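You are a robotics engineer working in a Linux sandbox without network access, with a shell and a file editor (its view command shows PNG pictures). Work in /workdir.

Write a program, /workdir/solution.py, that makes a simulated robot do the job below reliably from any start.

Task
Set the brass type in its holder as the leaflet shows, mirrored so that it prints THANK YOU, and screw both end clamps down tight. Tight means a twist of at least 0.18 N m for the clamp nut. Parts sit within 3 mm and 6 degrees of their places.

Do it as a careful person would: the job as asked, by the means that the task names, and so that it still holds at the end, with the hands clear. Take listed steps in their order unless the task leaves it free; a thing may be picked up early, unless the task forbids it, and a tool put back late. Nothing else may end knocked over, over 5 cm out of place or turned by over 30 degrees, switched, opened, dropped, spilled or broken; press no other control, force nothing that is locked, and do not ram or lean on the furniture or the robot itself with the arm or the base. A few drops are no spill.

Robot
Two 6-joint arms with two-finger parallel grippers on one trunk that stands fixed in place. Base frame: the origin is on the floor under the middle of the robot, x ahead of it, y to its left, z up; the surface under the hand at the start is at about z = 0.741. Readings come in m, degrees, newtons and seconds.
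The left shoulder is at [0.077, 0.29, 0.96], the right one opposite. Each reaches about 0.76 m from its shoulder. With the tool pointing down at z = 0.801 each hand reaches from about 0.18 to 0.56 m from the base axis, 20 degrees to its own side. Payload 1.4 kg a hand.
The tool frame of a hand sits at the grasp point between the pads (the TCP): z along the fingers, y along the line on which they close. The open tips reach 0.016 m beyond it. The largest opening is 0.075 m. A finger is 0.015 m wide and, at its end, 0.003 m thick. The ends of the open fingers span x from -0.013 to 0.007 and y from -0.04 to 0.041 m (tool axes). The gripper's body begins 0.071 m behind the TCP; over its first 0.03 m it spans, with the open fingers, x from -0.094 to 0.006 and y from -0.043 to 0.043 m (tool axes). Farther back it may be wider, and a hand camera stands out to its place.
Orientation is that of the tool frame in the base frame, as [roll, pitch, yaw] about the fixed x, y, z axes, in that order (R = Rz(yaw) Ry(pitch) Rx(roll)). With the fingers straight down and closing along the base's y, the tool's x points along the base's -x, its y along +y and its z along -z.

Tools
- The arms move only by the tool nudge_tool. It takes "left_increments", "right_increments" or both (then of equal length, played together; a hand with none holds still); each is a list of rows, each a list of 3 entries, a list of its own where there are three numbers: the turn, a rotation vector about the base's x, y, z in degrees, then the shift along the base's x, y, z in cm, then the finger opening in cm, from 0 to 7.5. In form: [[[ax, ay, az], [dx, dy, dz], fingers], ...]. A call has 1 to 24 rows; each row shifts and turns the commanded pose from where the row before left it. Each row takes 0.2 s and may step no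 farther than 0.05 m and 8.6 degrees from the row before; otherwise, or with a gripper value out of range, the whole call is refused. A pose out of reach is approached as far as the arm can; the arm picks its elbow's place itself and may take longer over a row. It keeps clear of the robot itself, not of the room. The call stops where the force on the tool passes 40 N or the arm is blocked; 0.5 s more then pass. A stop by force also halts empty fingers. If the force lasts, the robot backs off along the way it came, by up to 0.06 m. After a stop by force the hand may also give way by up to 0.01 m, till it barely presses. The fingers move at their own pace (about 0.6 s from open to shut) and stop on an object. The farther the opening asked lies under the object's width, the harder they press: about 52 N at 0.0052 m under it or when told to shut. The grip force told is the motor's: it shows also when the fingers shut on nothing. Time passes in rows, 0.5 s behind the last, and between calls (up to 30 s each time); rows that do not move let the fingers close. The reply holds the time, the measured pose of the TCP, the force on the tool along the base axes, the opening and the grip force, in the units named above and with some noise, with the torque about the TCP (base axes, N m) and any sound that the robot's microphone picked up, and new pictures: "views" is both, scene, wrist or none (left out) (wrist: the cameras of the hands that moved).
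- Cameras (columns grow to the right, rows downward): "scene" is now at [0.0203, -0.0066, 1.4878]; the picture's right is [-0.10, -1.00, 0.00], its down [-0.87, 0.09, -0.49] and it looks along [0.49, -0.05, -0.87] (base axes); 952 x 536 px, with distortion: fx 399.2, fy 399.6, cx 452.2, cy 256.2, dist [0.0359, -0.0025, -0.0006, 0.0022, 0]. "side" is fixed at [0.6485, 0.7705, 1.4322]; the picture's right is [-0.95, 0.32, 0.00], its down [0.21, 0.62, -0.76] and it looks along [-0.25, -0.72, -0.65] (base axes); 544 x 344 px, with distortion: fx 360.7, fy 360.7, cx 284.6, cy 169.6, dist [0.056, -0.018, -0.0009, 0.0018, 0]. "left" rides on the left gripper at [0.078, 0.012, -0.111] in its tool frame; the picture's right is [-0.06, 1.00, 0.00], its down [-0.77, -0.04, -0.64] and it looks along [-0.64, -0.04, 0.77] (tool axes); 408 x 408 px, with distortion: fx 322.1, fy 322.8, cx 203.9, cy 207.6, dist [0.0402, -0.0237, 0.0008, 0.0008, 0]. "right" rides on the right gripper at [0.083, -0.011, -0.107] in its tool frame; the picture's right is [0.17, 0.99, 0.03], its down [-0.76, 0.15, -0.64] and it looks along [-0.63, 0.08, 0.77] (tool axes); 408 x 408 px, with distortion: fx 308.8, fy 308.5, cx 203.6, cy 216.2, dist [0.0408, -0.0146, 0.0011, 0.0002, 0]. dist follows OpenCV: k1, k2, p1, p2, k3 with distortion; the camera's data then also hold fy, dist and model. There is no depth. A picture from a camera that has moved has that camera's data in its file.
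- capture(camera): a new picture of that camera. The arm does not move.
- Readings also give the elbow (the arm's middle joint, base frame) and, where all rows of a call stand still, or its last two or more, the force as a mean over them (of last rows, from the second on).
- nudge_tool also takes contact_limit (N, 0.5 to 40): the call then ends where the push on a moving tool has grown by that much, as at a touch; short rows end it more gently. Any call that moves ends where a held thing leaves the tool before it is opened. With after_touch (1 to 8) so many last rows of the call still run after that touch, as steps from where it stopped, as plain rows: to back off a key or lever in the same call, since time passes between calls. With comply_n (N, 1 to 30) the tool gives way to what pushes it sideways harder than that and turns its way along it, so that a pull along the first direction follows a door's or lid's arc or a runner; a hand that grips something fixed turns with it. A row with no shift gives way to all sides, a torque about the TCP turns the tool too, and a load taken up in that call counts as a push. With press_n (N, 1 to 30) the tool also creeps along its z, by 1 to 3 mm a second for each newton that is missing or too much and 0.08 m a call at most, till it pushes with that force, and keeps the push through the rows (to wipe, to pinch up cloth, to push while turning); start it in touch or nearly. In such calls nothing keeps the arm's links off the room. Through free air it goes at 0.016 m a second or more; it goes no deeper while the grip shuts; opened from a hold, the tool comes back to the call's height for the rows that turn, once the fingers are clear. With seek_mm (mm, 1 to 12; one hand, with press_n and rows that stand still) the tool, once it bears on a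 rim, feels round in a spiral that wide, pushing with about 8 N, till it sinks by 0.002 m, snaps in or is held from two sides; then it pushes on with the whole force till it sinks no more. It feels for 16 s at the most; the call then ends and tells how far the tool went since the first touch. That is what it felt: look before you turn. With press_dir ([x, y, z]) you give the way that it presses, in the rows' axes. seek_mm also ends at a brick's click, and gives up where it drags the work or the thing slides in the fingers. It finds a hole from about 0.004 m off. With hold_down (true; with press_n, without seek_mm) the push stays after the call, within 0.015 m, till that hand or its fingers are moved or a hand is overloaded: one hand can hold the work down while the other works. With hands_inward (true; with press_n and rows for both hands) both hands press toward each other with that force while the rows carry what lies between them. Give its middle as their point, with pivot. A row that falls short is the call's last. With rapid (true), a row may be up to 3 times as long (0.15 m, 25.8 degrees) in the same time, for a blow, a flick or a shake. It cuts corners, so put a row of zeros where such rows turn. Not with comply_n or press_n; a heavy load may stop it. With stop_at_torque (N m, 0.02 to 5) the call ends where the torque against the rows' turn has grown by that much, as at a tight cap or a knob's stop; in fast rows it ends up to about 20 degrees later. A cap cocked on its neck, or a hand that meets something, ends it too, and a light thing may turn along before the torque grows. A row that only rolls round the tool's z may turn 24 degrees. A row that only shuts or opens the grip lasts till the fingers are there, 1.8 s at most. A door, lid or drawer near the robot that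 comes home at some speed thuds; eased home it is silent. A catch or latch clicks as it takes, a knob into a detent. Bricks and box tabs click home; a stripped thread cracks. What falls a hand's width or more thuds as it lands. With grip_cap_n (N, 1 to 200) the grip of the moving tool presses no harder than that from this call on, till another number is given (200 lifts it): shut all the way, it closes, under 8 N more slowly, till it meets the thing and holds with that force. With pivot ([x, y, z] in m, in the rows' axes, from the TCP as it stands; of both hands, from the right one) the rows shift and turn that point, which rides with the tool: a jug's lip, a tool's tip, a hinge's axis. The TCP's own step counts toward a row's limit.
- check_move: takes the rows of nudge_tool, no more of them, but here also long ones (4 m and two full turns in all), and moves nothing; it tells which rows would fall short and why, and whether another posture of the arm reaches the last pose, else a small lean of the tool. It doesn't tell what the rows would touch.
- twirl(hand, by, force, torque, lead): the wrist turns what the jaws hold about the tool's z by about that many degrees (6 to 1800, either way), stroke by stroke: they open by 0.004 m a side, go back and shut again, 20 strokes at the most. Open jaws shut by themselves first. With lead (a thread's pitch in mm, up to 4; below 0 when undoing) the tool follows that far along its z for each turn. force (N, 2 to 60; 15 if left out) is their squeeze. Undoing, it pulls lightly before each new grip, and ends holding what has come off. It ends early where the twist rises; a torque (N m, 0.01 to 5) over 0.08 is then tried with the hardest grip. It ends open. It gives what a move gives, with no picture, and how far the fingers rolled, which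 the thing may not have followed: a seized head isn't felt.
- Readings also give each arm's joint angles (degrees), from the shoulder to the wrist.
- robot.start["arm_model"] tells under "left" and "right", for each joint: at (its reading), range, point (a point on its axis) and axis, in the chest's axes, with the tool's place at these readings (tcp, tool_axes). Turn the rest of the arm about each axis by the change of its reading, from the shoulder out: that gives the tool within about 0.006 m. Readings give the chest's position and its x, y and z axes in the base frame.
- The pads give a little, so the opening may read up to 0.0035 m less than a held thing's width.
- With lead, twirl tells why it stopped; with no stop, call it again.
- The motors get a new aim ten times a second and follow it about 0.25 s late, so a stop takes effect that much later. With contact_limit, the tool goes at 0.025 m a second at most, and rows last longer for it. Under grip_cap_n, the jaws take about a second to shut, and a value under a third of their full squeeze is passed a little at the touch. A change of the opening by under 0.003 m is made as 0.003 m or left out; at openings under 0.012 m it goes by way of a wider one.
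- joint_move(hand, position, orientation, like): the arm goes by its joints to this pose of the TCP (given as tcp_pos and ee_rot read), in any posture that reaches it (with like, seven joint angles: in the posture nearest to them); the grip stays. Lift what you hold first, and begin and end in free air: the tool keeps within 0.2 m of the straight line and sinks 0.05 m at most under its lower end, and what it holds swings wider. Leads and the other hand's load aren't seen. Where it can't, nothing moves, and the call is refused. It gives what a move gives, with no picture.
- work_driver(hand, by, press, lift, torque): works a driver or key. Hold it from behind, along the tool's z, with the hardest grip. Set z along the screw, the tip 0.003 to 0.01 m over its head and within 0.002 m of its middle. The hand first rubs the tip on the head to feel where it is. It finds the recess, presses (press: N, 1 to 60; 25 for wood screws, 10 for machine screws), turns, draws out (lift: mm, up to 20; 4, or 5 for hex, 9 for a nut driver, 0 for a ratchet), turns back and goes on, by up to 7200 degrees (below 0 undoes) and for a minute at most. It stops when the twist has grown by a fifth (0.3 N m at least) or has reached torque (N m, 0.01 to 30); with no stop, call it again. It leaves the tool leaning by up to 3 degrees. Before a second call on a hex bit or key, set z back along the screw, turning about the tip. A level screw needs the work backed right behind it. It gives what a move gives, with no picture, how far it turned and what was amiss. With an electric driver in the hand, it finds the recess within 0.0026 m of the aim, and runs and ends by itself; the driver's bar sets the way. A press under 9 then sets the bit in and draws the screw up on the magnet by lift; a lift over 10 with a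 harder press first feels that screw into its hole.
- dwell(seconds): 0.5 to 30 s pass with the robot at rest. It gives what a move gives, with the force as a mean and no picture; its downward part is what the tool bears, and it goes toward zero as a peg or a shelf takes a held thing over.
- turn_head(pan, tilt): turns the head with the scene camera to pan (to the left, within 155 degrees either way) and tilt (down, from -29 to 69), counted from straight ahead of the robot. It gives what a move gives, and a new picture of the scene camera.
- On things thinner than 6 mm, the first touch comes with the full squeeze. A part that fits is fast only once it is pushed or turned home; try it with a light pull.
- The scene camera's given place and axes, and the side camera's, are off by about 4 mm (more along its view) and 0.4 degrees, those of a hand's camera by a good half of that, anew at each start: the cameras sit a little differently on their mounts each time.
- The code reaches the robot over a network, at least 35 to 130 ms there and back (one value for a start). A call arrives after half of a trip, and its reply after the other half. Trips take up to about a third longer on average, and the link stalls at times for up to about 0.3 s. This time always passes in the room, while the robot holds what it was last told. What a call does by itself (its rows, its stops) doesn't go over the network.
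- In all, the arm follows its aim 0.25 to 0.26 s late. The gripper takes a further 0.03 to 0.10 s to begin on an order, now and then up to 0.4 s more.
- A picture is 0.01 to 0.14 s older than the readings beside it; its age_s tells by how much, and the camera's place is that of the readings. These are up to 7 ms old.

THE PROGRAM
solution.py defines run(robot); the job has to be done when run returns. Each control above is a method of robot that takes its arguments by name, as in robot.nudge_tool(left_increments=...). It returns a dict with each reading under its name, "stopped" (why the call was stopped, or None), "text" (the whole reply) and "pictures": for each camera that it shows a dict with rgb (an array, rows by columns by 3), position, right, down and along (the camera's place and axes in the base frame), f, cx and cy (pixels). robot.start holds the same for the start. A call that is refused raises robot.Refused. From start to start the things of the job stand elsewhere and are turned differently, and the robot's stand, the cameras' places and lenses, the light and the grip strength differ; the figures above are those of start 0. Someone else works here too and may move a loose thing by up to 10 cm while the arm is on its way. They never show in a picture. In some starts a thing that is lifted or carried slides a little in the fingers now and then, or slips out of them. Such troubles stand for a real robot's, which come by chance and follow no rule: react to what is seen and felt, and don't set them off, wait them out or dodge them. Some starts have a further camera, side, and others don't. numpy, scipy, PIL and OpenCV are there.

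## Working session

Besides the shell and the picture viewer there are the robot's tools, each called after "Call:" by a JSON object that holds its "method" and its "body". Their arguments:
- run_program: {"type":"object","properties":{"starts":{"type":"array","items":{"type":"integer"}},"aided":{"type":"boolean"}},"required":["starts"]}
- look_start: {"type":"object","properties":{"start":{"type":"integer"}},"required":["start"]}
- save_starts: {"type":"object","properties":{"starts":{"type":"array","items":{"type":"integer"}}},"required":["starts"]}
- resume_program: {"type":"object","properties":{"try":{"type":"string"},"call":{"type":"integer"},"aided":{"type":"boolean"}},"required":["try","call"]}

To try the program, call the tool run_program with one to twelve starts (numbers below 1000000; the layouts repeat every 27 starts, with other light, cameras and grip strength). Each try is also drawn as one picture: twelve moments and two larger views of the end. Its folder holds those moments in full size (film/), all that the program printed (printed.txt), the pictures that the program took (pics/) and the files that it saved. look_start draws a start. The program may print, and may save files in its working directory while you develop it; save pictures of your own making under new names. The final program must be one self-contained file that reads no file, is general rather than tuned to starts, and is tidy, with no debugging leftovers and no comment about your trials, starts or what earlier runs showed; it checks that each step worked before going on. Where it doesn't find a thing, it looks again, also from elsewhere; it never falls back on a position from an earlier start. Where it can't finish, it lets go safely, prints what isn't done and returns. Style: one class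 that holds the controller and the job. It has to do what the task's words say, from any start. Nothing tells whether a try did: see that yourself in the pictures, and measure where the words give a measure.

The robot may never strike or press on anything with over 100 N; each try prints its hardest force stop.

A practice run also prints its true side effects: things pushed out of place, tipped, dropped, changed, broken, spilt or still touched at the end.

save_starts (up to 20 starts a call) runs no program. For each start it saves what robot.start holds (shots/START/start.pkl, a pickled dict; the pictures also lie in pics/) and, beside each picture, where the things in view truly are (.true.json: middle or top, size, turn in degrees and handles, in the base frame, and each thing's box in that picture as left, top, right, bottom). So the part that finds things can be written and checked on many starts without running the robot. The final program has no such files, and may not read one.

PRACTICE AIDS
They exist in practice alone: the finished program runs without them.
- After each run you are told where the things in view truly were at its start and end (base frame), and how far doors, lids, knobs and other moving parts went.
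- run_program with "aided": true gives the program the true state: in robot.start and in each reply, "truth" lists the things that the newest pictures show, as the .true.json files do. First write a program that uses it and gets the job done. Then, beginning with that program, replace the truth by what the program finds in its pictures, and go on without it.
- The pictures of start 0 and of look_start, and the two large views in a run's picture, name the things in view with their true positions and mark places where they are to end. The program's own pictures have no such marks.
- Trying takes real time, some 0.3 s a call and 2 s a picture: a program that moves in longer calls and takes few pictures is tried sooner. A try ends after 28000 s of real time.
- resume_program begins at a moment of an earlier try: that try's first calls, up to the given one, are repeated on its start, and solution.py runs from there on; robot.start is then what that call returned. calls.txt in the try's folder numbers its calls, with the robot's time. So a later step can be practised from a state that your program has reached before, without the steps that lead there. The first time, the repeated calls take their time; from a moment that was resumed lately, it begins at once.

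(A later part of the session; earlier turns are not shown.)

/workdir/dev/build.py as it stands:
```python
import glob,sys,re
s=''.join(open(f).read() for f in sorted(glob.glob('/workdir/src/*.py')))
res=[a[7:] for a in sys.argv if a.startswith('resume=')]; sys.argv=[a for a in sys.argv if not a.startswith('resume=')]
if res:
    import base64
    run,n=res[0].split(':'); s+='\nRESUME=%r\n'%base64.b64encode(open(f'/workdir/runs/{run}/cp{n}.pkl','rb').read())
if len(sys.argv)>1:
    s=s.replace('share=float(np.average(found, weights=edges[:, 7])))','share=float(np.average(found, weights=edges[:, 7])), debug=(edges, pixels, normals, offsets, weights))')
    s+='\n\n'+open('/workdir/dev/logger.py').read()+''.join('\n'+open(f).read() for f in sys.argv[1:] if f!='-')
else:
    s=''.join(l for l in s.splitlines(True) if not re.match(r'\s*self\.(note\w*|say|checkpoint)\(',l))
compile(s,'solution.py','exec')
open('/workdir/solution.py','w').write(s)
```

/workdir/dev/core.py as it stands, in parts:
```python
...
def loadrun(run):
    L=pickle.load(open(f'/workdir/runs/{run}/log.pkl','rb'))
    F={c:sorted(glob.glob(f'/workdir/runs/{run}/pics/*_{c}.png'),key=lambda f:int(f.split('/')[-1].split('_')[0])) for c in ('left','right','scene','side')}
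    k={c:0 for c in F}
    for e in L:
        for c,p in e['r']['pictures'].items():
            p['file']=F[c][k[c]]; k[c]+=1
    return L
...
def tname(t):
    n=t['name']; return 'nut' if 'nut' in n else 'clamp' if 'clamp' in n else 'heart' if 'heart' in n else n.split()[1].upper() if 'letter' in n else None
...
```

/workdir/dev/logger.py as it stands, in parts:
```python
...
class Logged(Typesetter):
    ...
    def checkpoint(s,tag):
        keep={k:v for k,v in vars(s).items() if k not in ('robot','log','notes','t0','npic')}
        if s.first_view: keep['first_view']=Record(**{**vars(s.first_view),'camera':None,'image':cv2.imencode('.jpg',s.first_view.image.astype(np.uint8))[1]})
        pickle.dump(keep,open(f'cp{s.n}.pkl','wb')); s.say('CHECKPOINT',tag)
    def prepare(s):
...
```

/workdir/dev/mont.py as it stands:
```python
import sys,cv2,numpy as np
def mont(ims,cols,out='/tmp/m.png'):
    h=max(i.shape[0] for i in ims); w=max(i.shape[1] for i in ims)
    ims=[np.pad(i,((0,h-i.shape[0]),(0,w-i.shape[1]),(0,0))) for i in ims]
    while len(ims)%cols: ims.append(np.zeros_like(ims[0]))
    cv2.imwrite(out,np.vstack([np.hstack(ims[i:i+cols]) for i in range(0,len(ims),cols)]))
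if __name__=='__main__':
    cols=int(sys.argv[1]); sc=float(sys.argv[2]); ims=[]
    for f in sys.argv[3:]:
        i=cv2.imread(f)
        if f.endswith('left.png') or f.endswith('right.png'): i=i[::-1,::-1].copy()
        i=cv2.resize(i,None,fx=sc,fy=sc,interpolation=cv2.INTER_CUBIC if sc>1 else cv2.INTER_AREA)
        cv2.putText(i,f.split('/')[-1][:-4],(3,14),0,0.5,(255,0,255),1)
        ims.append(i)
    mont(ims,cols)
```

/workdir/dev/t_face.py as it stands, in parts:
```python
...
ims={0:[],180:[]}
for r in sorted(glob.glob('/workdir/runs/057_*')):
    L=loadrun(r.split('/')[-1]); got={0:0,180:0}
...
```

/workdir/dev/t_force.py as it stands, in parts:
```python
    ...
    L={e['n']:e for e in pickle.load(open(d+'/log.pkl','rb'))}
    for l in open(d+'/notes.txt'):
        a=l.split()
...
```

View /tmp/m.png

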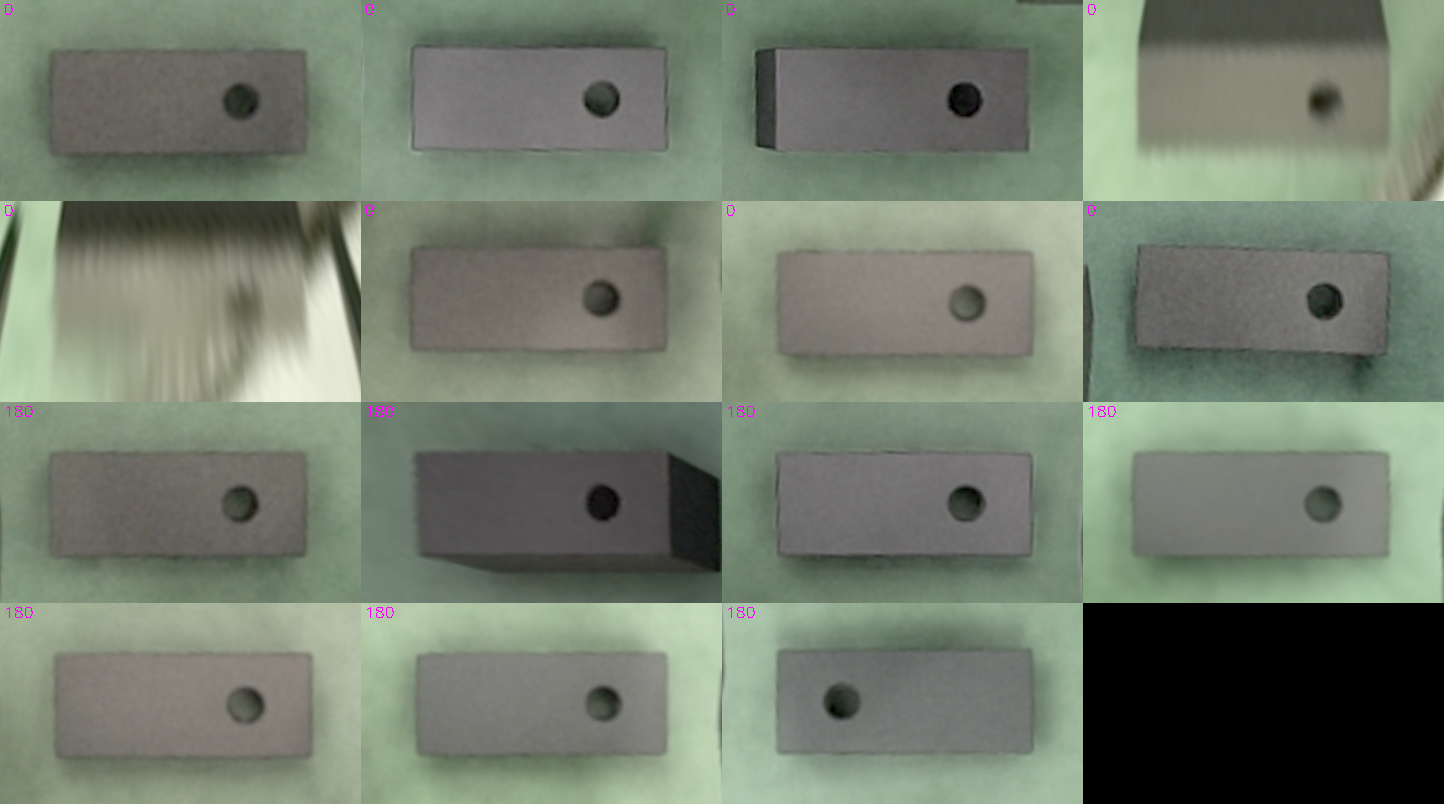

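```bash
cd /workdir/dev; python3 - <<'E'
from core import *
for r in sorted(glob.glob('/workdir/runs/057_*')):
    L=loadrun(r.split('/')[-1]); print(r[-4:],[(t['centre'],t['tilt']) for t in L[-1]['r']['truth'] if tname(t)=='clamp'], [l for l in open(r+'/notes.txt') if 'CHECKPOINT' in l][-1].strip())
L=loadrun('057_start1208'); ims=[]
for e in L:
    if 155<e['n']<186:
        for h,p in e['r']['pictures'].items():
            if h=='scene': continue
            i=cv2.imread(p['file'])[::-1,::-1].copy(); cv2.putText(i,str(e['n']),(3,14),0,0.5,(255,0,255),1); ims.append(i)
mont(ims[:4],4)
E
grep -h "MOVE clamp (on its side).* 47.0 -7.1" -A40 ../runs/057_*/notes.txt | grep -E "width|moved by|fit grip|grasp error" | cut -c1-100 | head -70
```

```text
1200 [([0.361, 0.329, 0.742], 0), ([0.536, -0.092, 0.754], 180)] [612] CHECKPOINT stand_back nut
1204 [([0.45, -0.125, 0.757], 0), ([0.308, 0.142, 0.745], 0)] [413] CHECKPOINT stand_back nut
1205 [([0.316, 0.014, 0.738], 0), ([0.525, -0.046, 0.75], 0)] [554] CHECKPOINT stand_back nut
1207 [([0.39, -0.211, 0.752], 0), ([0.508, 0.038, 0.764], 0)] [486] CHECKPOINT stand_back nut
1208 [([0.465, -0.025, 0.748], 0), ([0.345, 0.238, 0.736], 180)] [595] CHECKPOINT stand_back nut
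1211 [([0.48, -0.058, 0.748], 0), ([0.409, 0.355, 0.736], 180)] [443] CHECKPOINT stand_back nut
[227]   grasp error [ 1.3  0.7 -0.2  0.1 -0.4 -0.2]
[228]   width 49.9 50.6
[229]     fit grip 1.00 59 [ 0.9  0.  -0.4  0.6  4.5  0. ]
[229]   moved by closing [ 1.9 -0.1 -0.  -0.3  0.   0.1]
[233]     fit grip 0.92 51 [ 0.  -0.1 -1.   1.4 -0.  -0.1]
[259]   grasp error [-0.8  0.8 -0.   0.1 -0.7 -0.4]
[260]   width 49.9 50.6
[261]     fit grip 0.94 68 [ 0.5  0.  -0.1  0.2  3.2  0. ]
[261]   moved by closing [ 0.9  0.4 -0.  -0.3  0.   0.4]
[391]   grasp error [-0.1  0.9 -1.5 -0.5  0.6  0.2]
[392]   width 49.9 50.6
[393]     fit grip 1.00 60 [-2.2 -0.  -0.7  1.1 -6.2 -0. ]
[393]   moved by closing [-3.3 -2.3 -0.  -0.7  0.   0.3]
[397]     fit grip 0.85 72 [-0.   0.3 -0.5  0.1 -0.   0.2]
[423]   grasp error [ 0.   0.3  0.6 -0.   0.1 -0.1]
[424]   width 49.9 50.6
[425]     fit grip 1.00 68 [ 0.1 -0.  -0.4  0.2  3.6 -0. ]
[425]   moved by closing [ 0.4 -0.1 -0.  -0.1  0.   0.1]
[430]     fit grip 0.98 68 [ 0.2 -0.  -0.1  0.  -0.5  0. ]
[521]   grasp error [ 1.  -0.7 -0.1  0.1  0.5  0.5]
[522]   width 49.9 50.6
[523]     fit grip 1.00 59 [-0.7 -0.  -0.1  0.9 -5.2  0. ]
[523]   moved by closing [-2.4  0.1 -0.  -0.5  0.  -0.3]
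[527]     fit grip 0.92 71 [ 0.  -0.4 -1.2 -0.4  0.   0.1]
[556]   grasp error [-0.2  0.4 -0.3  0.3 -0.5 -0. ]
[557]   width 19.8 20.7
[558]     fit grip 0.96 56 [-0.4  0.1  0.3  0.4  0.1  1. ]
[558]   moved by closing [-0.6  0.5 -0.   0.3  0.  14.7]
[125]   grasp error [-1.4  0.2 -1.3 -0.1 -0.4  0.1]
[126]   width 50.0 50.6
[127]     fit grip 1.00 61 [-2.2  0.1 -1.3  1.1 -5.5  0. ]
[127]   moved by closing [-2.2 -2.1 -0.  -0.3 -0.   0.4]
[131]     fit grip 0.92 73 [-0.  -0.4 -1.6 -0.3 -0.   0. ]
[157]   grasp error [ 0.4  0.5  0.7  0.2 -0.2 -0.2]
[158]   width 49.8 50.6
[159]     fit grip 0.97 68 [-0.  -0.  -0.8 -0.1 -0.2 -0.3]
[159]   moved by closing [ 0.6 -0.4 -0.   0.2 -0.   0.2]
[344]   grasp error [-0.6 -1.2  0.1  0.4  0.1  0.3]
[345]   width 50.0 50.6
[346]     fit grip 1.00 59 [ 0.6  0.  -0.6 -0.9  5.4 -0. ]
[346]   moved by closing [ 1.6 -0.1 -0.   0.2 -0.  -0.6]
[350]     fit grip 0.92 71 [ 0.   0.5 -1.5  0.3 -0.1  0.1]
[376]   grasp error [-0.4 -0.4 -0.5 -0.1 -0.3  0.3]
[377]   width 20.1 20.7
[378]     fit grip 0.98 66 [ 0.9  0.1 -1.5 -0.4 -0.2 -0.7]
[162]   grasp error [ 0.3 -1.  -0.1  0.1  0.  -0.1]
[163]   width 49.8 50.6
[164]     fit grip 1.00 59 [ 1.2  0.  -0.5 -0.7  3.9  0.1]
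[164]   moved by closing [ 1.9 -0.7 -0.  -0.2 -0.  -0. ]
[168]     fit grip 0.90 71 [ 0.  -0.5 -1.6 -0.4  0.   0. ]
[197]   grasp error [-1.9  0.3 -0.7  0.  -0.8 -0.2]
[198]   width 19.5 20.7
[199]     fit grip 0.96 48 [ 0.   1.4 -1.1 -0.2 -0.1  0.1]
[199]   moved by closing [-0.3  0.1 -0.   0.  -0.1  0.3]
[203]     fit grip 1.00 48 [0.  0.1 0.  0.  0.  0. ]
[352]   grasp error [-0.1 -0.2  0.2  0.1  0.  -0.1]
[353]   width 50.2 50.6
[354]     fit grip 1.00 59 [ 1.3 -0.  -0.4  1.1  3.9 -0. ]
[354]   moved by closing [ 2.  -0.5 -0.  -0.1 -0.  -0.1]
[358]     fit grip 0.93 71 [0.1 0.3 0.1 0.2 0.1 0.1]
[387]   grasp error [ 0.2 -1.  -0.6 -0.1  0.3 -0.3]
[388]   width 49.5 50.6
[389]     fit grip 0.95 64 [ 0.1 -0.1 -0.2 -0.8 -0.1  0.2]
[389]   moved by closing [-0.1  0.2 -0.   0.2  0.   0.1]
[393]     fit grip 0.98 65 [-0.1 -0.  -0.1 -0.1 -0.2  0. ]
[483]   grasp error [ 0.3 -0.4  0.1 -0.4  0.2 -0.2]
[484]   width 49.8 50.6
[485]     fit grip 1.00 59 [ 0.9  0.   0.1 -0.9  3.7  0. ]
[485]   moved by closing [ 2.2  0.2 -0.   0.1 -0.   0.5]
[489]     fit grip 0.90 71 [ 0.   0.7 -0.8  5.8  0.1  0. ]
```

View /tmp/m.png

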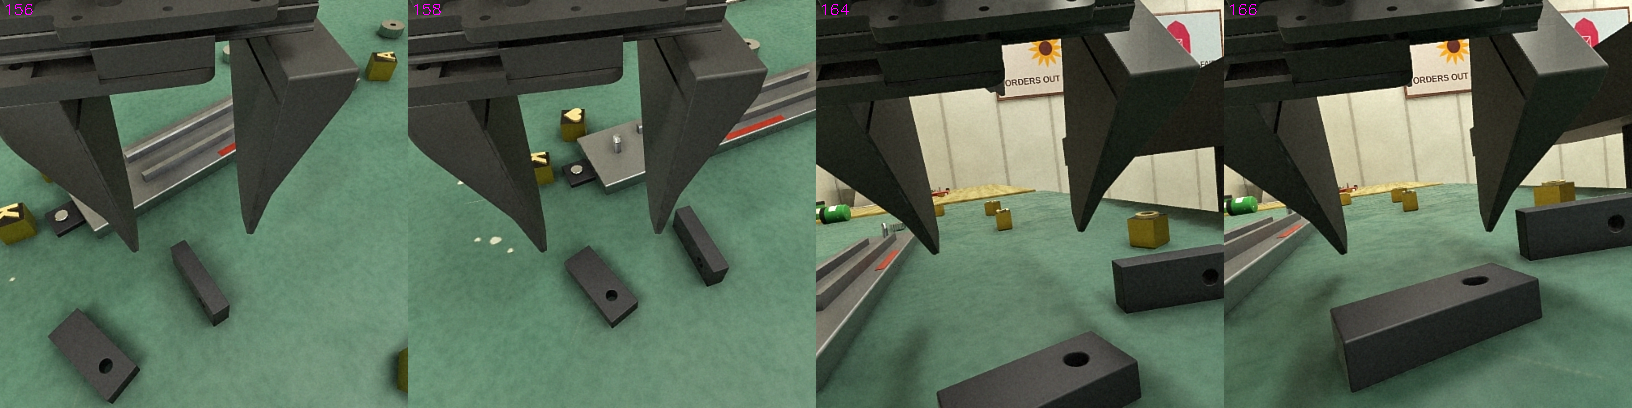

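```bash
cd /workdir; awk -F'[][]' '$2>=150 && $2<=190' runs/057_start1208/notes.txt | grep -v " lower " | cut -c1-260 | head -50; ls runs/057_start1208/pics | grep png | sort -n | sed -n '45,62p' | tr '\n' ' '
```

```text
[153] CHECKPOINT mend clamp
[156]     fit holder 1.00 124 [-0.1  0.4  0.4  0.5 -0.  -0. ]
[156]    recognise [338. 186.] [('clamp (on its side)', 0.91, 0.97)]
[156]     fit recognise clamp (on its side) 0.97 96 [0. 0. 0. 0. 0. 0.]
[158]     fit holder 1.00 114 [-0.5 -0.6  0.5  0.1  0.2  0.1]
[158]    recognise [330. 252.] [('clamp', 0.9, 0.97)]
[158]     fit recognise clamp 0.97 108 [0. 0. 0. 0. 0. 0.]
[161] STOCK [('clamp (on its side)', array([339.2, 184.5])), ('clamp', array([336.8, 254.2]))] [] [([0.34, 0.182, 0.741], -180.0, 90), ([0.337, 0.252, 0.736], -160.0, 0)]
[161] MOVE clamp (on its side) left 180.0 47.0 -7.1 True 2.53
[164]     fit track clamp (on its side) 0.63 84 [-0.9  1.3  0.5 -0.3 -0.5  0. ]
[166]     fit track clamp (on its side) 0.70 84 [ 0.9 -2.4  4.2 -0.9 -0.7  1.3]
[171]   grasp error [ 0.8 -0.8 -0.1 -0.   0.8 -0.1]
[172]   width 0.0 50.6
[172] SETBACK the clamp (on its side) was not gripped
[172] CHECKPOINT mend clamp
[180]    recognise [262. 204.] [('clamp (on its side)', 0.85, 1.0)]
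[180]     fit recognise clamp (on its side) 1.00 84 [0. 0. 0. 0. 0. 0.]
[183] STOCK [('clamp', array([336.5, 254.1])), ('clamp (on its side)', array([268.1, 202. ]))] [] [([0.269, 0.2, 0.741], 180.0, 90), ([0.337, 0.252, 0.736], -160.0, 0)]
[183] MOVE clamp (on its side) left 180.0 47.0 -7.1 True 3.97
[186]     fit track clamp (on its side) 1.00 84 [-1.2 -0.5 -0.8  0.5  1.3 -0.3]
[188]     fit track clamp (on its side) 0.99 84 [-0.2 -0.5 -0.7  0.5  0.8 -0.2]
168_left.png 182_scene.png 183_scene.png 185_left.png 187_left.png 190_scene.png 193_left.png 195_left.png 208_scene.png 210_left.png 213_scene.png 216_left.png 218_left.png 227_left.png 231_left.png 242_left.png 245_left.png 248_scene.png 
```

```bash
cd /workdir; cat dev/x_one.py; sed -n '610,616p' runs/057_start1200/calls.txt; python3 dev/build.py dev/x_one.py resume=057_start1200:612
```

```text
class G(Logged):
    def work(s):
        print(s.persist(s.advance)); s.persist(s.stand_back); s.look_with_head((0,58))
JOB=G
610 946.2 s nudge_tool
611 948.4 s nudge_tool
612 948.5 s capture
613 950.4 s nudge_tool
614 955.2 s nudge_tool
615 956.0 s joint_move
616 957.1 s turn_head
```

Call:
{"method": "resume_program", "body": {"try": "057_start1200", "call": 612, "aided": true}}

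```text
start 1200: the program ran to its end; ended at 1278 s after 142 calls; force stops 0; side effects: none; picture: runs/058_start1200/film.png
truly, at the start (base frame, m): letter t type middle [0.465, -0.002, 0.749], turned 127.0 degrees; letter h type middle [0.706, 0.021, 0.749], turned 133.0 degrees; letter a type middle [0.384, -0.001, 0.749], turned -121.0 degrees; letter n type middle [0.651, 0.283, 0.749], turned -75.0 degrees; letter k type middle [0.555, -0.167, 0.749], turned -80.0 degrees; heart type middle [0.645, 0.146, 0.749], turned -129.0 degrees; letter y type middle [0.418, 0.298, 0.749], turned 111.0 degrees; letter o type middle [0.513, -0.305, 0.749], turned 126.0 degrees; letter u type middle [0.6, 0.299, 0.749], turned -168.0 degrees; end clamp middle [0.505, -0.398, 0.742], turned 85.0 degrees; end clamp middle [0.453, 0.083, 0.742], turned -151.0 degrees; clamp nut middle [0.486, 0.373, 0.743], turned 103.0 degrees; clamp nut middle [0.394, -0.21, 0.743], turned 157.0 degrees
truly, at the end (base frame, m): letter t type middle [0.465, -0.002, 0.749], turned 127.0 degrees; letter h type middle [0.322, -0.005, 0.749], turned 76.0 degrees; letter a type middle [0.384, -0.001, 0.749], turned -121.0 degrees; letter n type middle [0.651, 0.283, 0.749], turned -75.0 degrees; letter k type middle [0.555, -0.167, 0.749], turned -80.0 degrees; heart type middle [0.645, 0.146, 0.749], turned -129.0 degrees; letter y type middle [0.418, 0.298, 0.749], turned 111.0 degrees; letter o type middle [0.513, -0.305, 0.749], turned 126.0 degrees; letter u type middle [0.6, 0.299, 0.749], turned -168.0 degrees; end clamp middle [0.361, 0.329, 0.742], turned -132.0 degrees; end clamp middle [0.536, -0.092, 0.754], turned -95.0 degrees; clamp nut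 middle [0.486, 0.373, 0.743], turned 103.0 degrees; clamp nut middle [0.534, -0.104, 0.766], turned -57.0 degrees
True
calls 754 pics 12 t 1278 real 553 cpu 5
```

```bash
cd /workdir; grep TIGHT runs/058_start1200/notes.txt; python3 dev/build.py; python3 dev/lint.py; cp solution.py dev/sol_059.py; cp -r src src_059; md5sum solution.py
```

```text
[747] TIGHT 1970.48 [21. 34. 39.]
unused ['__init__']
default never overridden holder mean
attrs never read set()
long [] debug []
8d0d6c0999ae28b935509a29496f1bf6  solution.py
```

Call:
{"method": "run_program", "body": {"starts": [1212,1213,1214,1215,1216,1217,1218,1219,1220,1221,1222,1223]}}

```text
start 1212: the program ran to its end; ended at 1839 s after 1189 calls; force stops 0; side effects: none; picture: runs/059_start1212/film.png
truly, at the start (base frame, m): letter t type middle [0.311, -0.17, 0.752], turned 137.0 degrees; letter h type middle [0.378, 0.131, 0.752], turned 152.0 degrees; letter a type middle [0.577, -0.178, 0.752], turned 161.0 degrees; letter n type middle [0.549, -0.027, 0.752], turned 54.0 degrees; letter k type middle [0.396, -0.055, 0.752], turned -154.0 degrees; heart type middle [0.554, 0.115, 0.752], turned -172.0 degrees; letter y type middle [0.559, 0.188, 0.752], turned -57.0 degrees; letter o type middle [0.615, 0.069, 0.752], turned 130.0 degrees; letter u type middle [0.337, -0.018, 0.752], turned -1.0 degrees; end clamp middle [0.435, -0.194, 0.745], turned 117.0 degrees; end clamp middle [0.501, -0.351, 0.745], turned 18.0 degrees; clamp nut middle [0.453, 0.27, 0.746], turned 10.0 degrees; clamp nut middle [0.539, 0.056, 0.746], turned 70.0 degrees
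truly, at the end (base frame, m): letter t type middle [0.457, -0.013, 0.764], turned -96.0 degrees; letter h type middle [0.459, 0.004, 0.764], turned 84.0 degrees; letter a type middle [0.461, 0.021, 0.764], turned -96.0 degrees; letter n type middle [0.463, 0.039, 0.764], turned 84.0 degrees; letter k type middle [0.465, 0.056, 0.764], turned -96.0 degrees; heart type middle [0.467, 0.076, 0.764], turned -97.0 degrees; letter y type middle [0.47, 0.097, 0.764], turned -97.0 degrees; letter o type middle [0.472, 0.115, 0.764], turned -97.0 degrees; letter u type middle [0.474, 0.134, 0.764], turned -96.0 degrees; end clamp middle [0.453, -0.046, 0.757], turned -96.0 degrees; end clamp middle [0.478, 0.168, 0.757], turned 84.0 degrees; clamp nut middle [0.452, -0.058, 0.769], turned 97.0 degrees; clamp nut middle [0.479, 0.18, 0.769], turned -17.0 degrees; glitter jar middle [0.622, -0.556, 0.768], turned -119.0 degrees
Setback: stopped in row 5 (left hand): the held thing left the tool; the commanded pose is now the measured one
Setback: stopped in row 9 (left hand): the held thing left the tool; the commanded pose is now the measured one
The type is set and both clamps are tight.

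start 1213: the program ran to its end; ended at 1653 s after 1051 calls; force stops 0; side effects: none; picture: runs/059_start1213/film.png
truly, at the start (base frame, m): letter t type middle [0.512, 0.254, 0.759], turned -85.0 degrees; letter h type middle [0.49, -0.128, 0.759], turned 68.0 degrees; letter a type middle [0.481, -0.244, 0.759], turned 58.0 degrees; letter n type middle [0.575, -0.234, 0.759], turned -92.0 degrees; letter k type middle [0.365, -0.247, 0.759], turned -95.0 degrees; heart type middle [0.546, 0.163, 0.759], turned 169.0 degrees; letter y type middle [0.465, 0.291, 0.759], turned 25.0 degrees; letter o type middle [0.328, 0.154, 0.759], turned 94.0 degrees; letter u type middle [0.57, 0.091, 0.759], turned 20.0 degrees; end clamp middle [0.573, -0.014, 0.753], turned 144.0 degrees; end clamp middle [0.509, 0.452, 0.753], turned 74.0 degrees; clamp nut middle [0.355, -0.083, 0.753], turned -116.0 degrees; clamp nut middle [0.559, -0.145, 0.753], turned 102.0 degrees
truly, at the end (base frame, m): letter t type middle [0.462, 0.015, 0.771], turned -85.0 degrees; letter h type middle [0.46, 0.031, 0.771], turned 95.0 degrees; letter a type middle [0.458, 0.049, 0.771], turned -85.0 degrees; letter n type middle [0.456, 0.067, 0.771], turned -85.0 degrees; letter k type middle [0.455, 0.084, 0.771], turned -85.0 degrees; heart type middle [0.453, 0.104, 0.771], turned -84.0 degrees; letter y type middle [0.451, 0.124, 0.771], turned -84.0 degrees; letter o type middle [0.449, 0.143, 0.771], turned 96.0 degrees; letter u type middle [0.447, 0.161, 0.771], turned -85.0 degrees; end clamp middle [0.444, 0.195, 0.765], turned 95.0 degrees; end clamp middle [0.464, -0.018, 0.765], turned -85.0 degrees; clamp nut middle [0.466, -0.031,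 0.776], turned 55.0 degrees; clamp nut middle [0.443, 0.207, 0.776], turned 14.0 degrees
The type is set and both clamps are tight.

start 1214: the program ran to its end; ended at 2060 s after 1369 calls; force stops 0; side effects: none; picture: runs/059_start1214/film.png
truly, at the start (base frame, m): letter t type middle [0.611, -0.201, 0.743], turned 106.0 degrees; letter h type middle [0.538, 0.051, 0.743], turned -54.0 degrees; letter a type middle [0.409, -0.451, 0.743], turned 117.0 degrees; letter n type middle [0.527, -0.011, 0.743], turned 146.0 degrees; letter k type middle [0.58, -0.386, 0.743], turned 112.0 degrees; heart type middle [0.482, 0.204, 0.743], turned -160.0 degrees; letter y type middle [0.587, -0.115, 0.743], turned 5.0 degrees; letter o type middle [0.535, 0.129, 0.743], turned -131.0 degrees; letter u type middle [0.588, 0.036, 0.743], turned -172.0 degrees; end clamp middle [0.324, -0.305, 0.737], turned -44.0 degrees; end clamp middle [0.539, -0.317, 0.737], turned 10.0 degrees; clamp nut middle [0.366, 0.145, 0.737], turned 89.0 degrees; clamp nut middle [0.529, -0.275, 0.737], turned -91.0 degrees
truly, at the end (base frame, m): letter t type middle [0.457, -0.067, 0.755], turned -86.0 degrees; letter h type middle [0.456, -0.051, 0.755], turned -86.0 degrees; letter a type middle [0.455, -0.033, 0.755], turned -86.0 degrees; letter n type middle [0.453, -0.015, 0.755], turned 94.0 degrees; letter k type middle [0.452, 0.002, 0.755], turned -86.0 degrees; heart type middle [0.451, 0.02, 0.755], turned -86.0 degrees; letter y type middle [0.449, 0.041, 0.755], turned -86.0 degrees; letter o type middle [0.448, 0.059, 0.755], turned 94.0 degrees; letter u type middle [0.447, 0.078, 0.755], turned -86.0 degrees; end clamp middle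 [0.459, -0.101, 0.749], turned -86.0 degrees; end clamp middle [0.445, 0.114, 0.749], turned 93.0 degrees; clamp nut middle [0.444, 0.126, 0.76], turned -4.0 degrees; clamp nut middle [0.46, -0.113, 0.76], turned 91.0 degrees
Setback: the clamp did not go on to its stud
The type is set and both clamps are tight.

start 1215: the program ran to its end; ended at 2410 s after 1627 calls; force stops 0; side effects: none; picture: runs/059_start1215/film.png
truly, at the start (base frame, m): letter t type middle [0.441, 0.245, 0.752], turned -104.0 degrees; letter h type middle [0.341, -0.052, 0.752], turned 72.0 degrees; letter a type middle [0.357, 0.162, 0.752], turned 87.0 degrees; letter n type middle [0.454, -0.304, 0.752], turned 43.0 degrees; letter k type middle [0.259, -0.16, 0.752], turned 57.0 degrees; heart type middle [0.606, 0.135, 0.752], turned -130.0 degrees; letter y type middle [0.614, -0.141, 0.752], turned -157.0 degrees; letter o type middle [0.536, -0.016, 0.752], turned -7.0 degrees; letter u type middle [0.465, 0.355, 0.752], turned -119.0 degrees; end clamp middle [0.339, -0.099, 0.746], turned -20.0 degrees; end clamp middle [0.309, 0.184, 0.746], turned -151.0 degrees; clamp nut middle [0.578, -0.199, 0.747], turned 157.0 degrees; clamp nut middle [0.337, 0.075, 0.747], turned -122.0 degrees; proof card middle [0.741, -0.192, 0.847], turned -85.0 degrees
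truly, at the end (base frame, m): letter t type middle [0.442, -0.059, 0.764], turned -90.0 degrees; letter h type middle [0.442, -0.043, 0.764], turned 90.0 degrees; letter a type middle [0.442, -0.025, 0.764], turned -90.0 degrees; letter n type middle [0.442, -0.007, 0.764], turned 89.0 degrees; letter k type middle [0.443, 0.01, 0.764], turned -91.0 degrees; heart type middle [0.443, 0.029, 0.764], turned -91.0 degrees; letter y type middle [0.443, 0.049, 0.764], turned -91.0 degrees; letter o type middle [0.444, 0.069, 0.764], turned 89.0 degrees; letter u type middle [0.444, 0.087, 0.764], turned -90.0 degrees; end clamp middle [0.442, -0.093, 0.758], turned -90.0 degrees; end clamp middle [0.444, 0.122, 0.758], turned 90.0 degrees; clamp nut middle [0.444, 0.134, 0.77], turned 68.0 degrees; clamp nut middle [0.442, -0.105, 0.77], turned 25.0 degrees; glitter jar middle [0.651, -0.606, 0.769], turned -133.0 degrees
Setback: stopped in row 10 (left hand): the held thing left the tool; the commanded pose is now the measured one
Setback: stopped in row 9 (right hand): the held thing left the tool; the commanded pose is now the measured one
The type is set and both clamps are tight.

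start 1216: the program ran to its end; ended at 2035 s after 1326 calls; force stops 0; side effects: none; picture: runs/059_start1216/film.png
truly, at the start (base frame, m): letter t type middle [0.521, -0.174, 0.75], turned -25.0 degrees; letter h type middle [0.403, -0.1, 0.75], turned 166.0 degrees; letter a type middle [0.511, 0.405, 0.75], turned -177.0 degrees; letter n type middle [0.54, 0.335, 0.75], turned -124.0 degrees; letter k type middle [0.386, 0.085, 0.75], turned 124.0 degrees; heart type middle [0.581, -0.155, 0.75], turned -24.0 degrees; letter y type middle [0.585, 0.132, 0.75], turned 126.0 degrees; letter o type middle [0.654, 0.224, 0.75], turned -45.0 degrees; letter u type middle [0.568, 0.171, 0.75], turned -171.0 degrees; end clamp middle [0.429, 0.037, 0.744], turned -71.0 degrees; end clamp middle [0.573, 0.469, 0.744], turned 119.0 degrees; clamp nut middle [0.441, -0.132, 0.745], turned -153.0 degrees; clamp nut middle [0.54, -0.254, 0.745], turned 118.0 degrees; glitter jar middle [0.657, -0.541, 0.767], turned -122.0 degrees
truly, at the end (base frame, m): letter t type middle [0.484, 0.011, 0.762], turned -96.0 degrees; letter h type middle [0.486, 0.028, 0.762], turned -96.0 degrees; letter a type middle [0.488, 0.045, 0.762], turned -96.0 degrees; letter n type middle [0.49, 0.064, 0.762], turned 84.0 degrees; letter k type middle [0.492, 0.081, 0.762], turned -97.0 degrees; heart type middle [0.494, 0.1, 0.762], turned -96.0 degrees; letter y type middle [0.496, 0.12, 0.762], turned -97.0 degrees; letter o type middle [0.499, 0.139, 0.762], turned -97.0 degrees; letter u type middle [0.501, 0.157, 0.762], turned -97.0 degrees; end clamp middle [0.504, 0.191, 0.756], turned 83.0 degrees; end clamp middle [0.48, -0.022, 0.756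], turned -96.0 degrees; clamp nut middle [0.479, -0.034, 0.768], turned 12.0 degrees; clamp nut middle [0.506, 0.203, 0.768], turned 25.0 degrees; glitter jar middle [0.657, -0.541, 0.767], turned -122.0 degrees
Setback: stopped in row 6 (right hand): the held thing left the tool; the commanded pose is now the measured one
Setback: the O stands a quarter turn from how it seemed
Setback: stopped in row 10 (left hand): the held thing left the tool; the commanded pose is now the measured one
The type is set and both clamps are tight.

start 1217: the program ran to its end; ended at 2346 s after 1591 calls; force stops 0; side effects: none; picture: runs/059_start1217/film.png
truly, at the start (base frame, m): letter t type middle [0.328, -0.044, 0.753], turned 154.0 degrees; letter h type middle [0.581, 0.067, 0.753], turned 82.0 degrees; letter a type middle [0.425, -0.025, 0.753], turned -116.0 degrees; letter n type middle [0.61, -0.333, 0.753], turned -32.0 degrees; letter k type middle [0.437, -0.252, 0.753], turned -79.0 degrees; heart type middle [0.556, -0.146, 0.753], turned 53.0 degrees; letter y type middle [0.403, 0.05, 0.753], turned -108.0 degrees; letter o type middle [0.335, 0.004, 0.753], turned 135.0 degrees; letter u type middle [0.625, -0.171, 0.753], turned 36.0 degrees; end clamp middle [0.348, -0.296, 0.747], turned 103.0 degrees; end clamp middle [0.505, 0.29, 0.747], turned 108.0 degrees; clamp nut middle [0.607, -0.396, 0.747], turned 67.0 degrees; clamp nut middle [0.529, -0.283, 0.747], turned -168.0 degrees
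truly, at the end (base frame, m): letter t type middle [0.482, -0.114, 0.765], turned -91.0 degrees; letter h type middle [0.482, -0.097, 0.765], turned -91.0 degrees; letter a type middle [0.482, -0.08, 0.765], turned -91.0 degrees; letter n type middle [0.482, -0.062, 0.765], turned 89.0 degrees; letter k type middle [0.483, -0.044, 0.765], turned -91.0 degrees; heart type middle [0.483, -0.024, 0.765], turned -91.0 degrees; letter y type middle [0.483, -0.004, 0.765], turned -91.0 degrees; letter o type middle [0.483, 0.014, 0.765], turned -90.0 degrees; letter u type middle [0.483, 0.033, 0.765], turned -91.0 degrees; end clamp middle [0.482, -0.147, 0.759], turned -91.0 degrees; end clamp middle [0.484, 0.067, 0.759], turned 89.0 degrees; clamp nut middle [0.483, 0.08, 0.77], turned -16.0 degrees; clamp nut middle [0.482, -0.16, 0.77], turned 15.0 degrees
Setback: stopped in row 11 (left hand): the held thing left the tool; the commanded pose is now the measured one
Setback: stopped in row 8 (right hand): the held thing left the tool; the commanded pose is now the measured one
Setback: the A is not where it was
The type is set and both clamps are tight.

start 1218: the program ran to its end; ended at 1614 s after 1089 calls; force stops 0; side effects: none; picture: runs/059_start1218/film.png
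truly, at the start (base frame, m): letter t type middle [0.398, 0.42, 0.747], turned -90.0 degrees; letter h type middle [0.353, 0.064, 0.747], turned -177.0 degrees; letter a type middle [0.316, -0.056, 0.747], turned 141.0 degrees; letter n type middle [0.62, -0.204, 0.747], turned 106.0 degrees; letter k type middle [0.65, 0.042, 0.747], turned 93.0 degrees; heart type middle [0.286, 0.28, 0.747], turned -47.0 degrees; letter y type middle [0.538, 0.287, 0.747], turned -102.0 degrees; letter o type middle [0.545, 0.153, 0.747], turned 60.0 degrees; letter u type middle [0.363, 0.165, 0.747], turned 152.0 degrees; end clamp middle [0.538, 0.206, 0.741], turned -167.0 degrees; end clamp middle [0.402, -0.234, 0.741], turned 18.0 degrees; clamp nut middle [0.494, -0.155, 0.741], turned 92.0 degrees; clamp nut middle [0.393, 0.002, 0.741], turned 112.0 degrees; leaflet middle [0.706, 0.398, 0.868], turned -91.0 degrees
truly, at the end (base frame, m): letter t type middle [0.454, 0.018, 0.759], turned -83.0 degrees; letter h type middle [0.452, 0.034, 0.759], turned -83.0 degrees; letter a type middle [0.45, 0.052, 0.759], turned -84.0 degrees; letter n type middle [0.448, 0.072, 0.759], turned -83.0 degrees; letter k type middle [0.445, 0.09, 0.759], turned -83.0 degrees; heart type middle [0.443, 0.108, 0.759], turned -83.0 degrees; letter y type middle [0.441, 0.128, 0.759], turned -83.0 degrees; letter o type middle [0.439, 0.146, 0.759], turned 97.0 degrees; letter u type middle [0.437, 0.164, 0.759], turned -83.0 degrees; end clamp middle [0.433, 0.198, 0.753], turned 96.0 degrees; end clamp middle [0.458, -0.015, 0.753], turned -83.0 degrees; clamp nut middle [0.432, 0.211, 0.764], turned 8.0 degrees; clamp nut middle [0.459, -0.027, 0.764], turned -93.0 degrees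; leaflet middle [0.706, 0.398, 0.868], turned -91.0 degrees
The type is set and both clamps are tight.

start 1219: the program ran to its end; ended at 1751 s after 1122 calls; force stops 0; side effects: none; picture: runs/059_start1219/film.png
truly, at the start (base frame, m): letter t type middle [0.573, -0.262, 0.743], turned 55.0 degrees; letter h type middle [0.533, 0.041, 0.743], turned -97.0 degrees; letter a type middle [0.358, 0.126, 0.743], turned 51.0 degrees; letter n type middle [0.544, -0.02, 0.743], turned -127.0 degrees; letter k type middle [0.519, 0.24, 0.743], turned 109.0 degrees; heart type middle [0.642, -0.007, 0.743], turned 74.0 degrees; letter y type middle [0.57, 0.208, 0.743], turned 79.0 degrees; letter o type middle [0.35, -0.167, 0.743], turned -3.0 degrees; letter u type middle [0.582, -0.187, 0.743], turned -108.0 degrees; end clamp middle [0.439, -0.182, 0.737], turned -122.0 degrees; end clamp middle [0.581, 0.098, 0.737], turned 165.0 degrees; clamp nut middle [0.622, -0.135, 0.737], turned -177.0 degrees; clamp nut middle [0.538, -0.162, 0.737], turned -79.0 degrees
truly, at the end (base frame, m): letter t type middle [0.49, -0.017, 0.755], turned -87.0 degrees; letter h type middle [0.489, -0.001, 0.755], turned -87.0 degrees; letter a type middle [0.488, 0.017, 0.755], turned -88.0 degrees; letter n type middle [0.487, 0.036, 0.755], turned -88.0 degrees; letter k type middle [0.486, 0.054, 0.755], turned -86.0 degrees; heart type middle [0.485, 0.074, 0.755], turned -88.0 degrees; letter y type middle [0.484, 0.094, 0.755], turned -88.0 degrees; letter o type middle [0.483, 0.112, 0.755], turned -87.0 degrees; letter u type middle [0.483, 0.131, 0.755], turned -87.0 degrees; end clamp middle [0.491, -0.051, 0.749], turned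 -87.0 degrees; end clamp middle [0.481, 0.165, 0.749], turned 93.0 degrees; clamp nut middle [0.48, 0.177, 0.76], turned 94.0 degrees; clamp nut middle [0.492, -0.062, 0.76], turned 130.0 degrees
Setback: stopped in row 7 (left hand): the held thing left the tool; the commanded pose is now the measured one
The type is set and both clamps are tight.

start 1220: the program ran to its end; ended at 1639 s after 1060 calls; force stops 0; side effects: none; picture: runs/059_start1220/film.png
truly, at the start (base frame, m): letter t type middle [0.428, 0.29, 0.755], turned -108.0 degrees; letter h type middle [0.579, 0.085, 0.755], turned -30.0 degrees; letter a type middle [0.618, 0.33, 0.755], turned 156.0 degrees; letter n type middle [0.536, 0.253, 0.755], turned -135.0 degrees; letter k type middle [0.599, -0.009, 0.755], turned -172.0 degrees; heart type middle [0.538, 0.118, 0.755], turned -149.0 degrees; letter y type middle [0.365, -0.189, 0.755], turned 24.0 degrees; letter o type middle [0.554, 0.186, 0.755], turned -176.0 degrees; letter u type middle [0.333, 0.074, 0.755], turned 95.0 degrees; end clamp middle [0.481, -0.163, 0.749], turned -145.0 degrees; end clamp middle [0.388, 0.182, 0.749], turned 175.0 degrees; clamp nut middle [0.556, -0.273, 0.75], turned 131.0 degrees; clamp nut middle [0.602, -0.128, 0.75], turned 23.0 degrees
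truly, at the end (base frame, m): letter t type middle [0.476, 0.035, 0.767], turned -93.0 degrees; letter h type middle [0.477, 0.052, 0.767], turned -93.0 degrees; letter a type middle [0.478, 0.069, 0.767], turned -92.0 degrees; letter n type middle [0.478, 0.087, 0.767], turned -92.0 degrees; letter k type middle [0.48, 0.105, 0.767], turned -92.0 degrees; heart type middle [0.48, 0.124, 0.767], turned -92.0 degrees; letter y type middle [0.481, 0.144, 0.767], turned -92.0 degrees; letter o type middle [0.481, 0.162, 0.767], turned -92.0 degrees; letter u type middle [0.482, 0.181, 0.767], turned -92.0 degrees; end clamp middle [0.476, 0.001, 0.761], turned -92.0 degrees; end clamp middle [0.484, 0.216, 0.761], turned 88.0 degrees; clamp nut middle [0.475, -0.011, 0.773], turned -26.0 degrees; clamp nut middle [0.484, 0.228, 0.773], turned -69.0 degrees
The type is set and both clamps are tight.

start 1221: the program ran to its end; ended at 1713 s after 1159 calls; force stops 0; side effects: none; picture: runs/059_start1221/film.png
truly, at the start (base frame, m): letter t type middle [0.542, 0.374, 0.746], turned 69.0 degrees; letter h type middle [0.646, 0.335, 0.746], turned -29.0 degrees; letter a type middle [0.423, 0.123, 0.746], turned 171.0 degrees; letter n type middle [0.369, -0.02, 0.746], turned 24.0 degrees; letter k type middle [0.374, 0.403, 0.746], turned -89.0 degrees; heart type middle [0.637, 0.124, 0.746], turned 59.0 degrees; letter y type middle [0.583, 0.106, 0.746], turned 169.0 degrees; letter o type middle [0.559, 0.34, 0.746], turned -67.0 degrees; letter u type middle [0.383, 0.109, 0.746], turned -92.0 degrees; end clamp middle [0.37, -0.128, 0.74], turned 14.0 degrees; end clamp middle [0.419, 0.339, 0.74], turned 61.0 degrees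; clamp nut middle [0.501, -0.135, 0.74], turned 47.0 degrees; clamp nut middle [0.697, -0.096, 0.74], turned 103.0 degrees
truly, at the end (base frame, m): letter t type middle [0.531, 0.055, 0.758], turned -90.0 degrees; letter h type middle [0.531, 0.072, 0.758], turned -90.0 degrees; letter a type middle [0.531, 0.089, 0.758], turned -90.0 degrees; letter n type middle [0.531, 0.107, 0.758], turned -90.0 degrees; letter k type middle [0.531, 0.124, 0.758], turned -90.0 degrees; heart type middle [0.531, 0.143, 0.758], turned -89.0 degrees; letter y type middle [0.531, 0.163, 0.758], turned -90.0 degrees; letter o type middle [0.531, 0.182, 0.758], turned 90.0 degrees; letter u type middle [0.531, 0.202, 0.758], turned -90.0 degrees; end clamp middle [0.53, 0.236, 0.752], turned 90.0 degrees; end clamp middle [0.53, 0.022, 0.752], turned -90.0 degrees; clamp nut middle [0.53, 0.248, 0.763], turned 4.0 degrees; clamp nut middle [0.531, 0.009, 0.763], turned -68.0 degrees
Setback: the clamp is not where it was
The type is set and both clamps are tight.

start 1222: the program ran to its end; ended at 1845 s after 1235 calls; force stops 0; side effects: none; picture: runs/059_start1222/film.png
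truly, at the start (base frame, m): letter t type middle [0.604, 0.18, 0.747], turned -2.0 degrees; letter h type middle [0.484, 0.16, 0.747], turned 134.0 degrees; letter a type middle [0.406, -0.01, 0.747], turned -74.0 degrees; letter n type middle [0.699, -0.086, 0.747], turned -98.0 degrees; letter k type middle [0.572, 0.247, 0.747], turned 173.0 degrees; heart type middle [0.384, 0.271, 0.747], turned 106.0 degrees; letter y type middle [0.449, 0.097, 0.747], turned -43.0 degrees; letter o type middle [0.456, -0.032, 0.747], turned -147.0 degrees; letter u type middle [0.53, 0.33, 0.747], turned -145.0 degrees; end clamp middle [0.488, 0.046, 0.74], turned -43.0 degrees; end clamp middle [0.68, 0.005, 0.74], turned 58.0 degrees; clamp nut middle [0.518, -0.294, 0.741], turned -87.0 degrees; clamp nut middle [0.411, 0.38, 0.741], turned 12.0 degrees
truly, at the end (base frame, m): letter t type middle [0.561, 0.001, 0.759], turned -86.0 degrees; letter h type middle [0.559, 0.018, 0.759], turned 94.0 degrees; letter a type middle [0.558, 0.036, 0.759], turned -86.0 degrees; letter n type middle [0.557, 0.055, 0.759], turned 93.0 degrees; letter k type middle [0.556, 0.073, 0.759], turned -86.0 degrees; heart type middle [0.555, 0.092, 0.759], turned -86.0 degrees; letter y type middle [0.553, 0.111, 0.759], turned -86.0 degrees; letter o type middle [0.552, 0.13, 0.759], turned 94.0 degrees; letter u type middle [0.551, 0.148, 0.759], turned -87.0 degrees; end clamp middle [0.549, 0.182, 0.752], turned 93.0 degrees; end clamp middle [0.562, -0.032, 0.752], turned -87.0 degrees; clamp nut middle [0.563, -0.044, 0.764], turned 69.0 degrees; clamp nut middle [0.547, 0.194, 0.764], turned -86.0 degrees
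The type is set and both clamps are tight.

start 1223: the program ran to its end; ended at 2148 s after 1387 calls; force stops 0; side effects: none; picture: runs/059_start1223/film.png
truly, at the start (base frame, m): letter t type middle [0.695, -0.02, 0.753], turned 56.0 degrees; letter h type middle [0.571, -0.057, 0.753], turned 4.0 degrees; letter a type middle [0.478, 0.292, 0.753], turned 24.0 degrees; letter n type middle [0.55, 0.035, 0.753], turned 6.0 degrees; letter k type middle [0.378, -0.095, 0.753], turned 120.0 degrees; heart type middle [0.571, -0.18, 0.753], turned 38.0 degrees; letter y type middle [0.366, 0.054, 0.753], turned 128.0 degrees; letter o type middle [0.516, 0.168, 0.753], turned -70.0 degrees; letter u type middle [0.394, 0.241, 0.753], turned 104.0 degrees; end clamp middle [0.569, -0.383, 0.746], turned 156.0 degrees; end clamp middle [0.539, 0.277, 0.746], turned -139.0 degrees; clamp nut middle [0.413, -0.211, 0.747], turned -16.0 degrees; clamp nut middle [0.503, -0.393, 0.747], turned 163.0 degrees; proof card middle [0.725, -0.271, 0.848], turned -93.0 degrees
truly, at the end (base frame, m): letter t type middle [0.48, -0.075, 0.765], turned -91.0 degrees; letter h type middle [0.48, -0.058, 0.765], turned 89.0 degrees; letter a type middle [0.481, -0.04, 0.765], turned -91.0 degrees; letter n type middle [0.481, -0.022, 0.765], turned -92.0 degrees; letter k type middle [0.482, -0.005, 0.765], turned -92.0 degrees; heart type middle [0.482, 0.013, 0.765], turned -91.0 degrees; letter y type middle [0.482, 0.034, 0.765], turned -92.0 degrees; letter o type middle [0.483, 0.054, 0.765], turned -92.0 degrees; letter u type middle [0.484, 0.072, 0.765], turned -92.0 degrees; end clamp middle [0.478, -0.108, 0.758], turned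 -91.0 degrees; end clamp middle [0.484, 0.106, 0.758], turned 88.0 degrees; clamp nut middle [0.484, 0.118, 0.77], turned -88.0 degrees; clamp nut middle [0.478, -0.121, 0.77], turned -4.0 degrees
Setback: the nut is not where it was
Setback: stopped in row 6 (right hand): the held thing left the tool; the commanded pose is now the measured one
The type is set and both clamps are tight.
```

```bash
cd /workdir; md5sum solution.py dev/sol_059.py runs/059_start1223/solution.py; cat dev/check.py
```

```text
8d0d6c0999ae28b935509a29496f1bf6  solution.py
8d0d6c0999ae28b935509a29496f1bf6  dev/sol_059.py
8d0d6c0999ae28b935509a29496f1bf6  runs/059_start1223/solution.py
from core import *
np.set_printoptions(precision=1,suppress=True,linewidth=200)
def report(T):
    nuts=[t for t in T if tname(t)=='nut']; d={tname(t):t for t in T}
    if len(nuts)<2 or 'T' not in d: return 'incomplete truth'
    a,b=(np.array(t['centre'][:2]) for t in nuts)
    if np.linalg.norm(a-d['T']['centre'][:2])>np.linalg.norm(b-d['T']['centre'][:2]): a,b=b,a; nuts=nuts[::-1]
    H=upright([*(a+b)/2,0],np.arctan2(*(a-b)[::-1])); out=[f'studs {np.linalg.norm(a-b)*1e3:.1f} nutyaw',*[round(wrap(t['yaw']*DEG-yaw_of(H))/DEG) for t in nuts]]
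    for s in leaflet():
        if s.name=='nut': continue
        e=min((between(H@s.seat,tpose(t,BEVEL)) for t in T if tname(t)==s.name),key=lambda e:abs(e[0]))
        out.append(f"{s.name[:2]}({e[0]*1e3:.1f},{e[1]*1e3:.1f},{wrap(e[5],np.pi if s.name in REVERSIBLE else 2*np.pi)/DEG:.0f})")
    return ' '.join(map(str,out))
if __name__=='__main__':
  for r in sorted(glob.glob('/workdir/runs/'+sys.argv[1]+'*')):
    L=pickle.load(open(r+'/log.pkl','rb'))
    print(r.split('/')[-1],report(L[-1]['r'].get('truth',[])))
```

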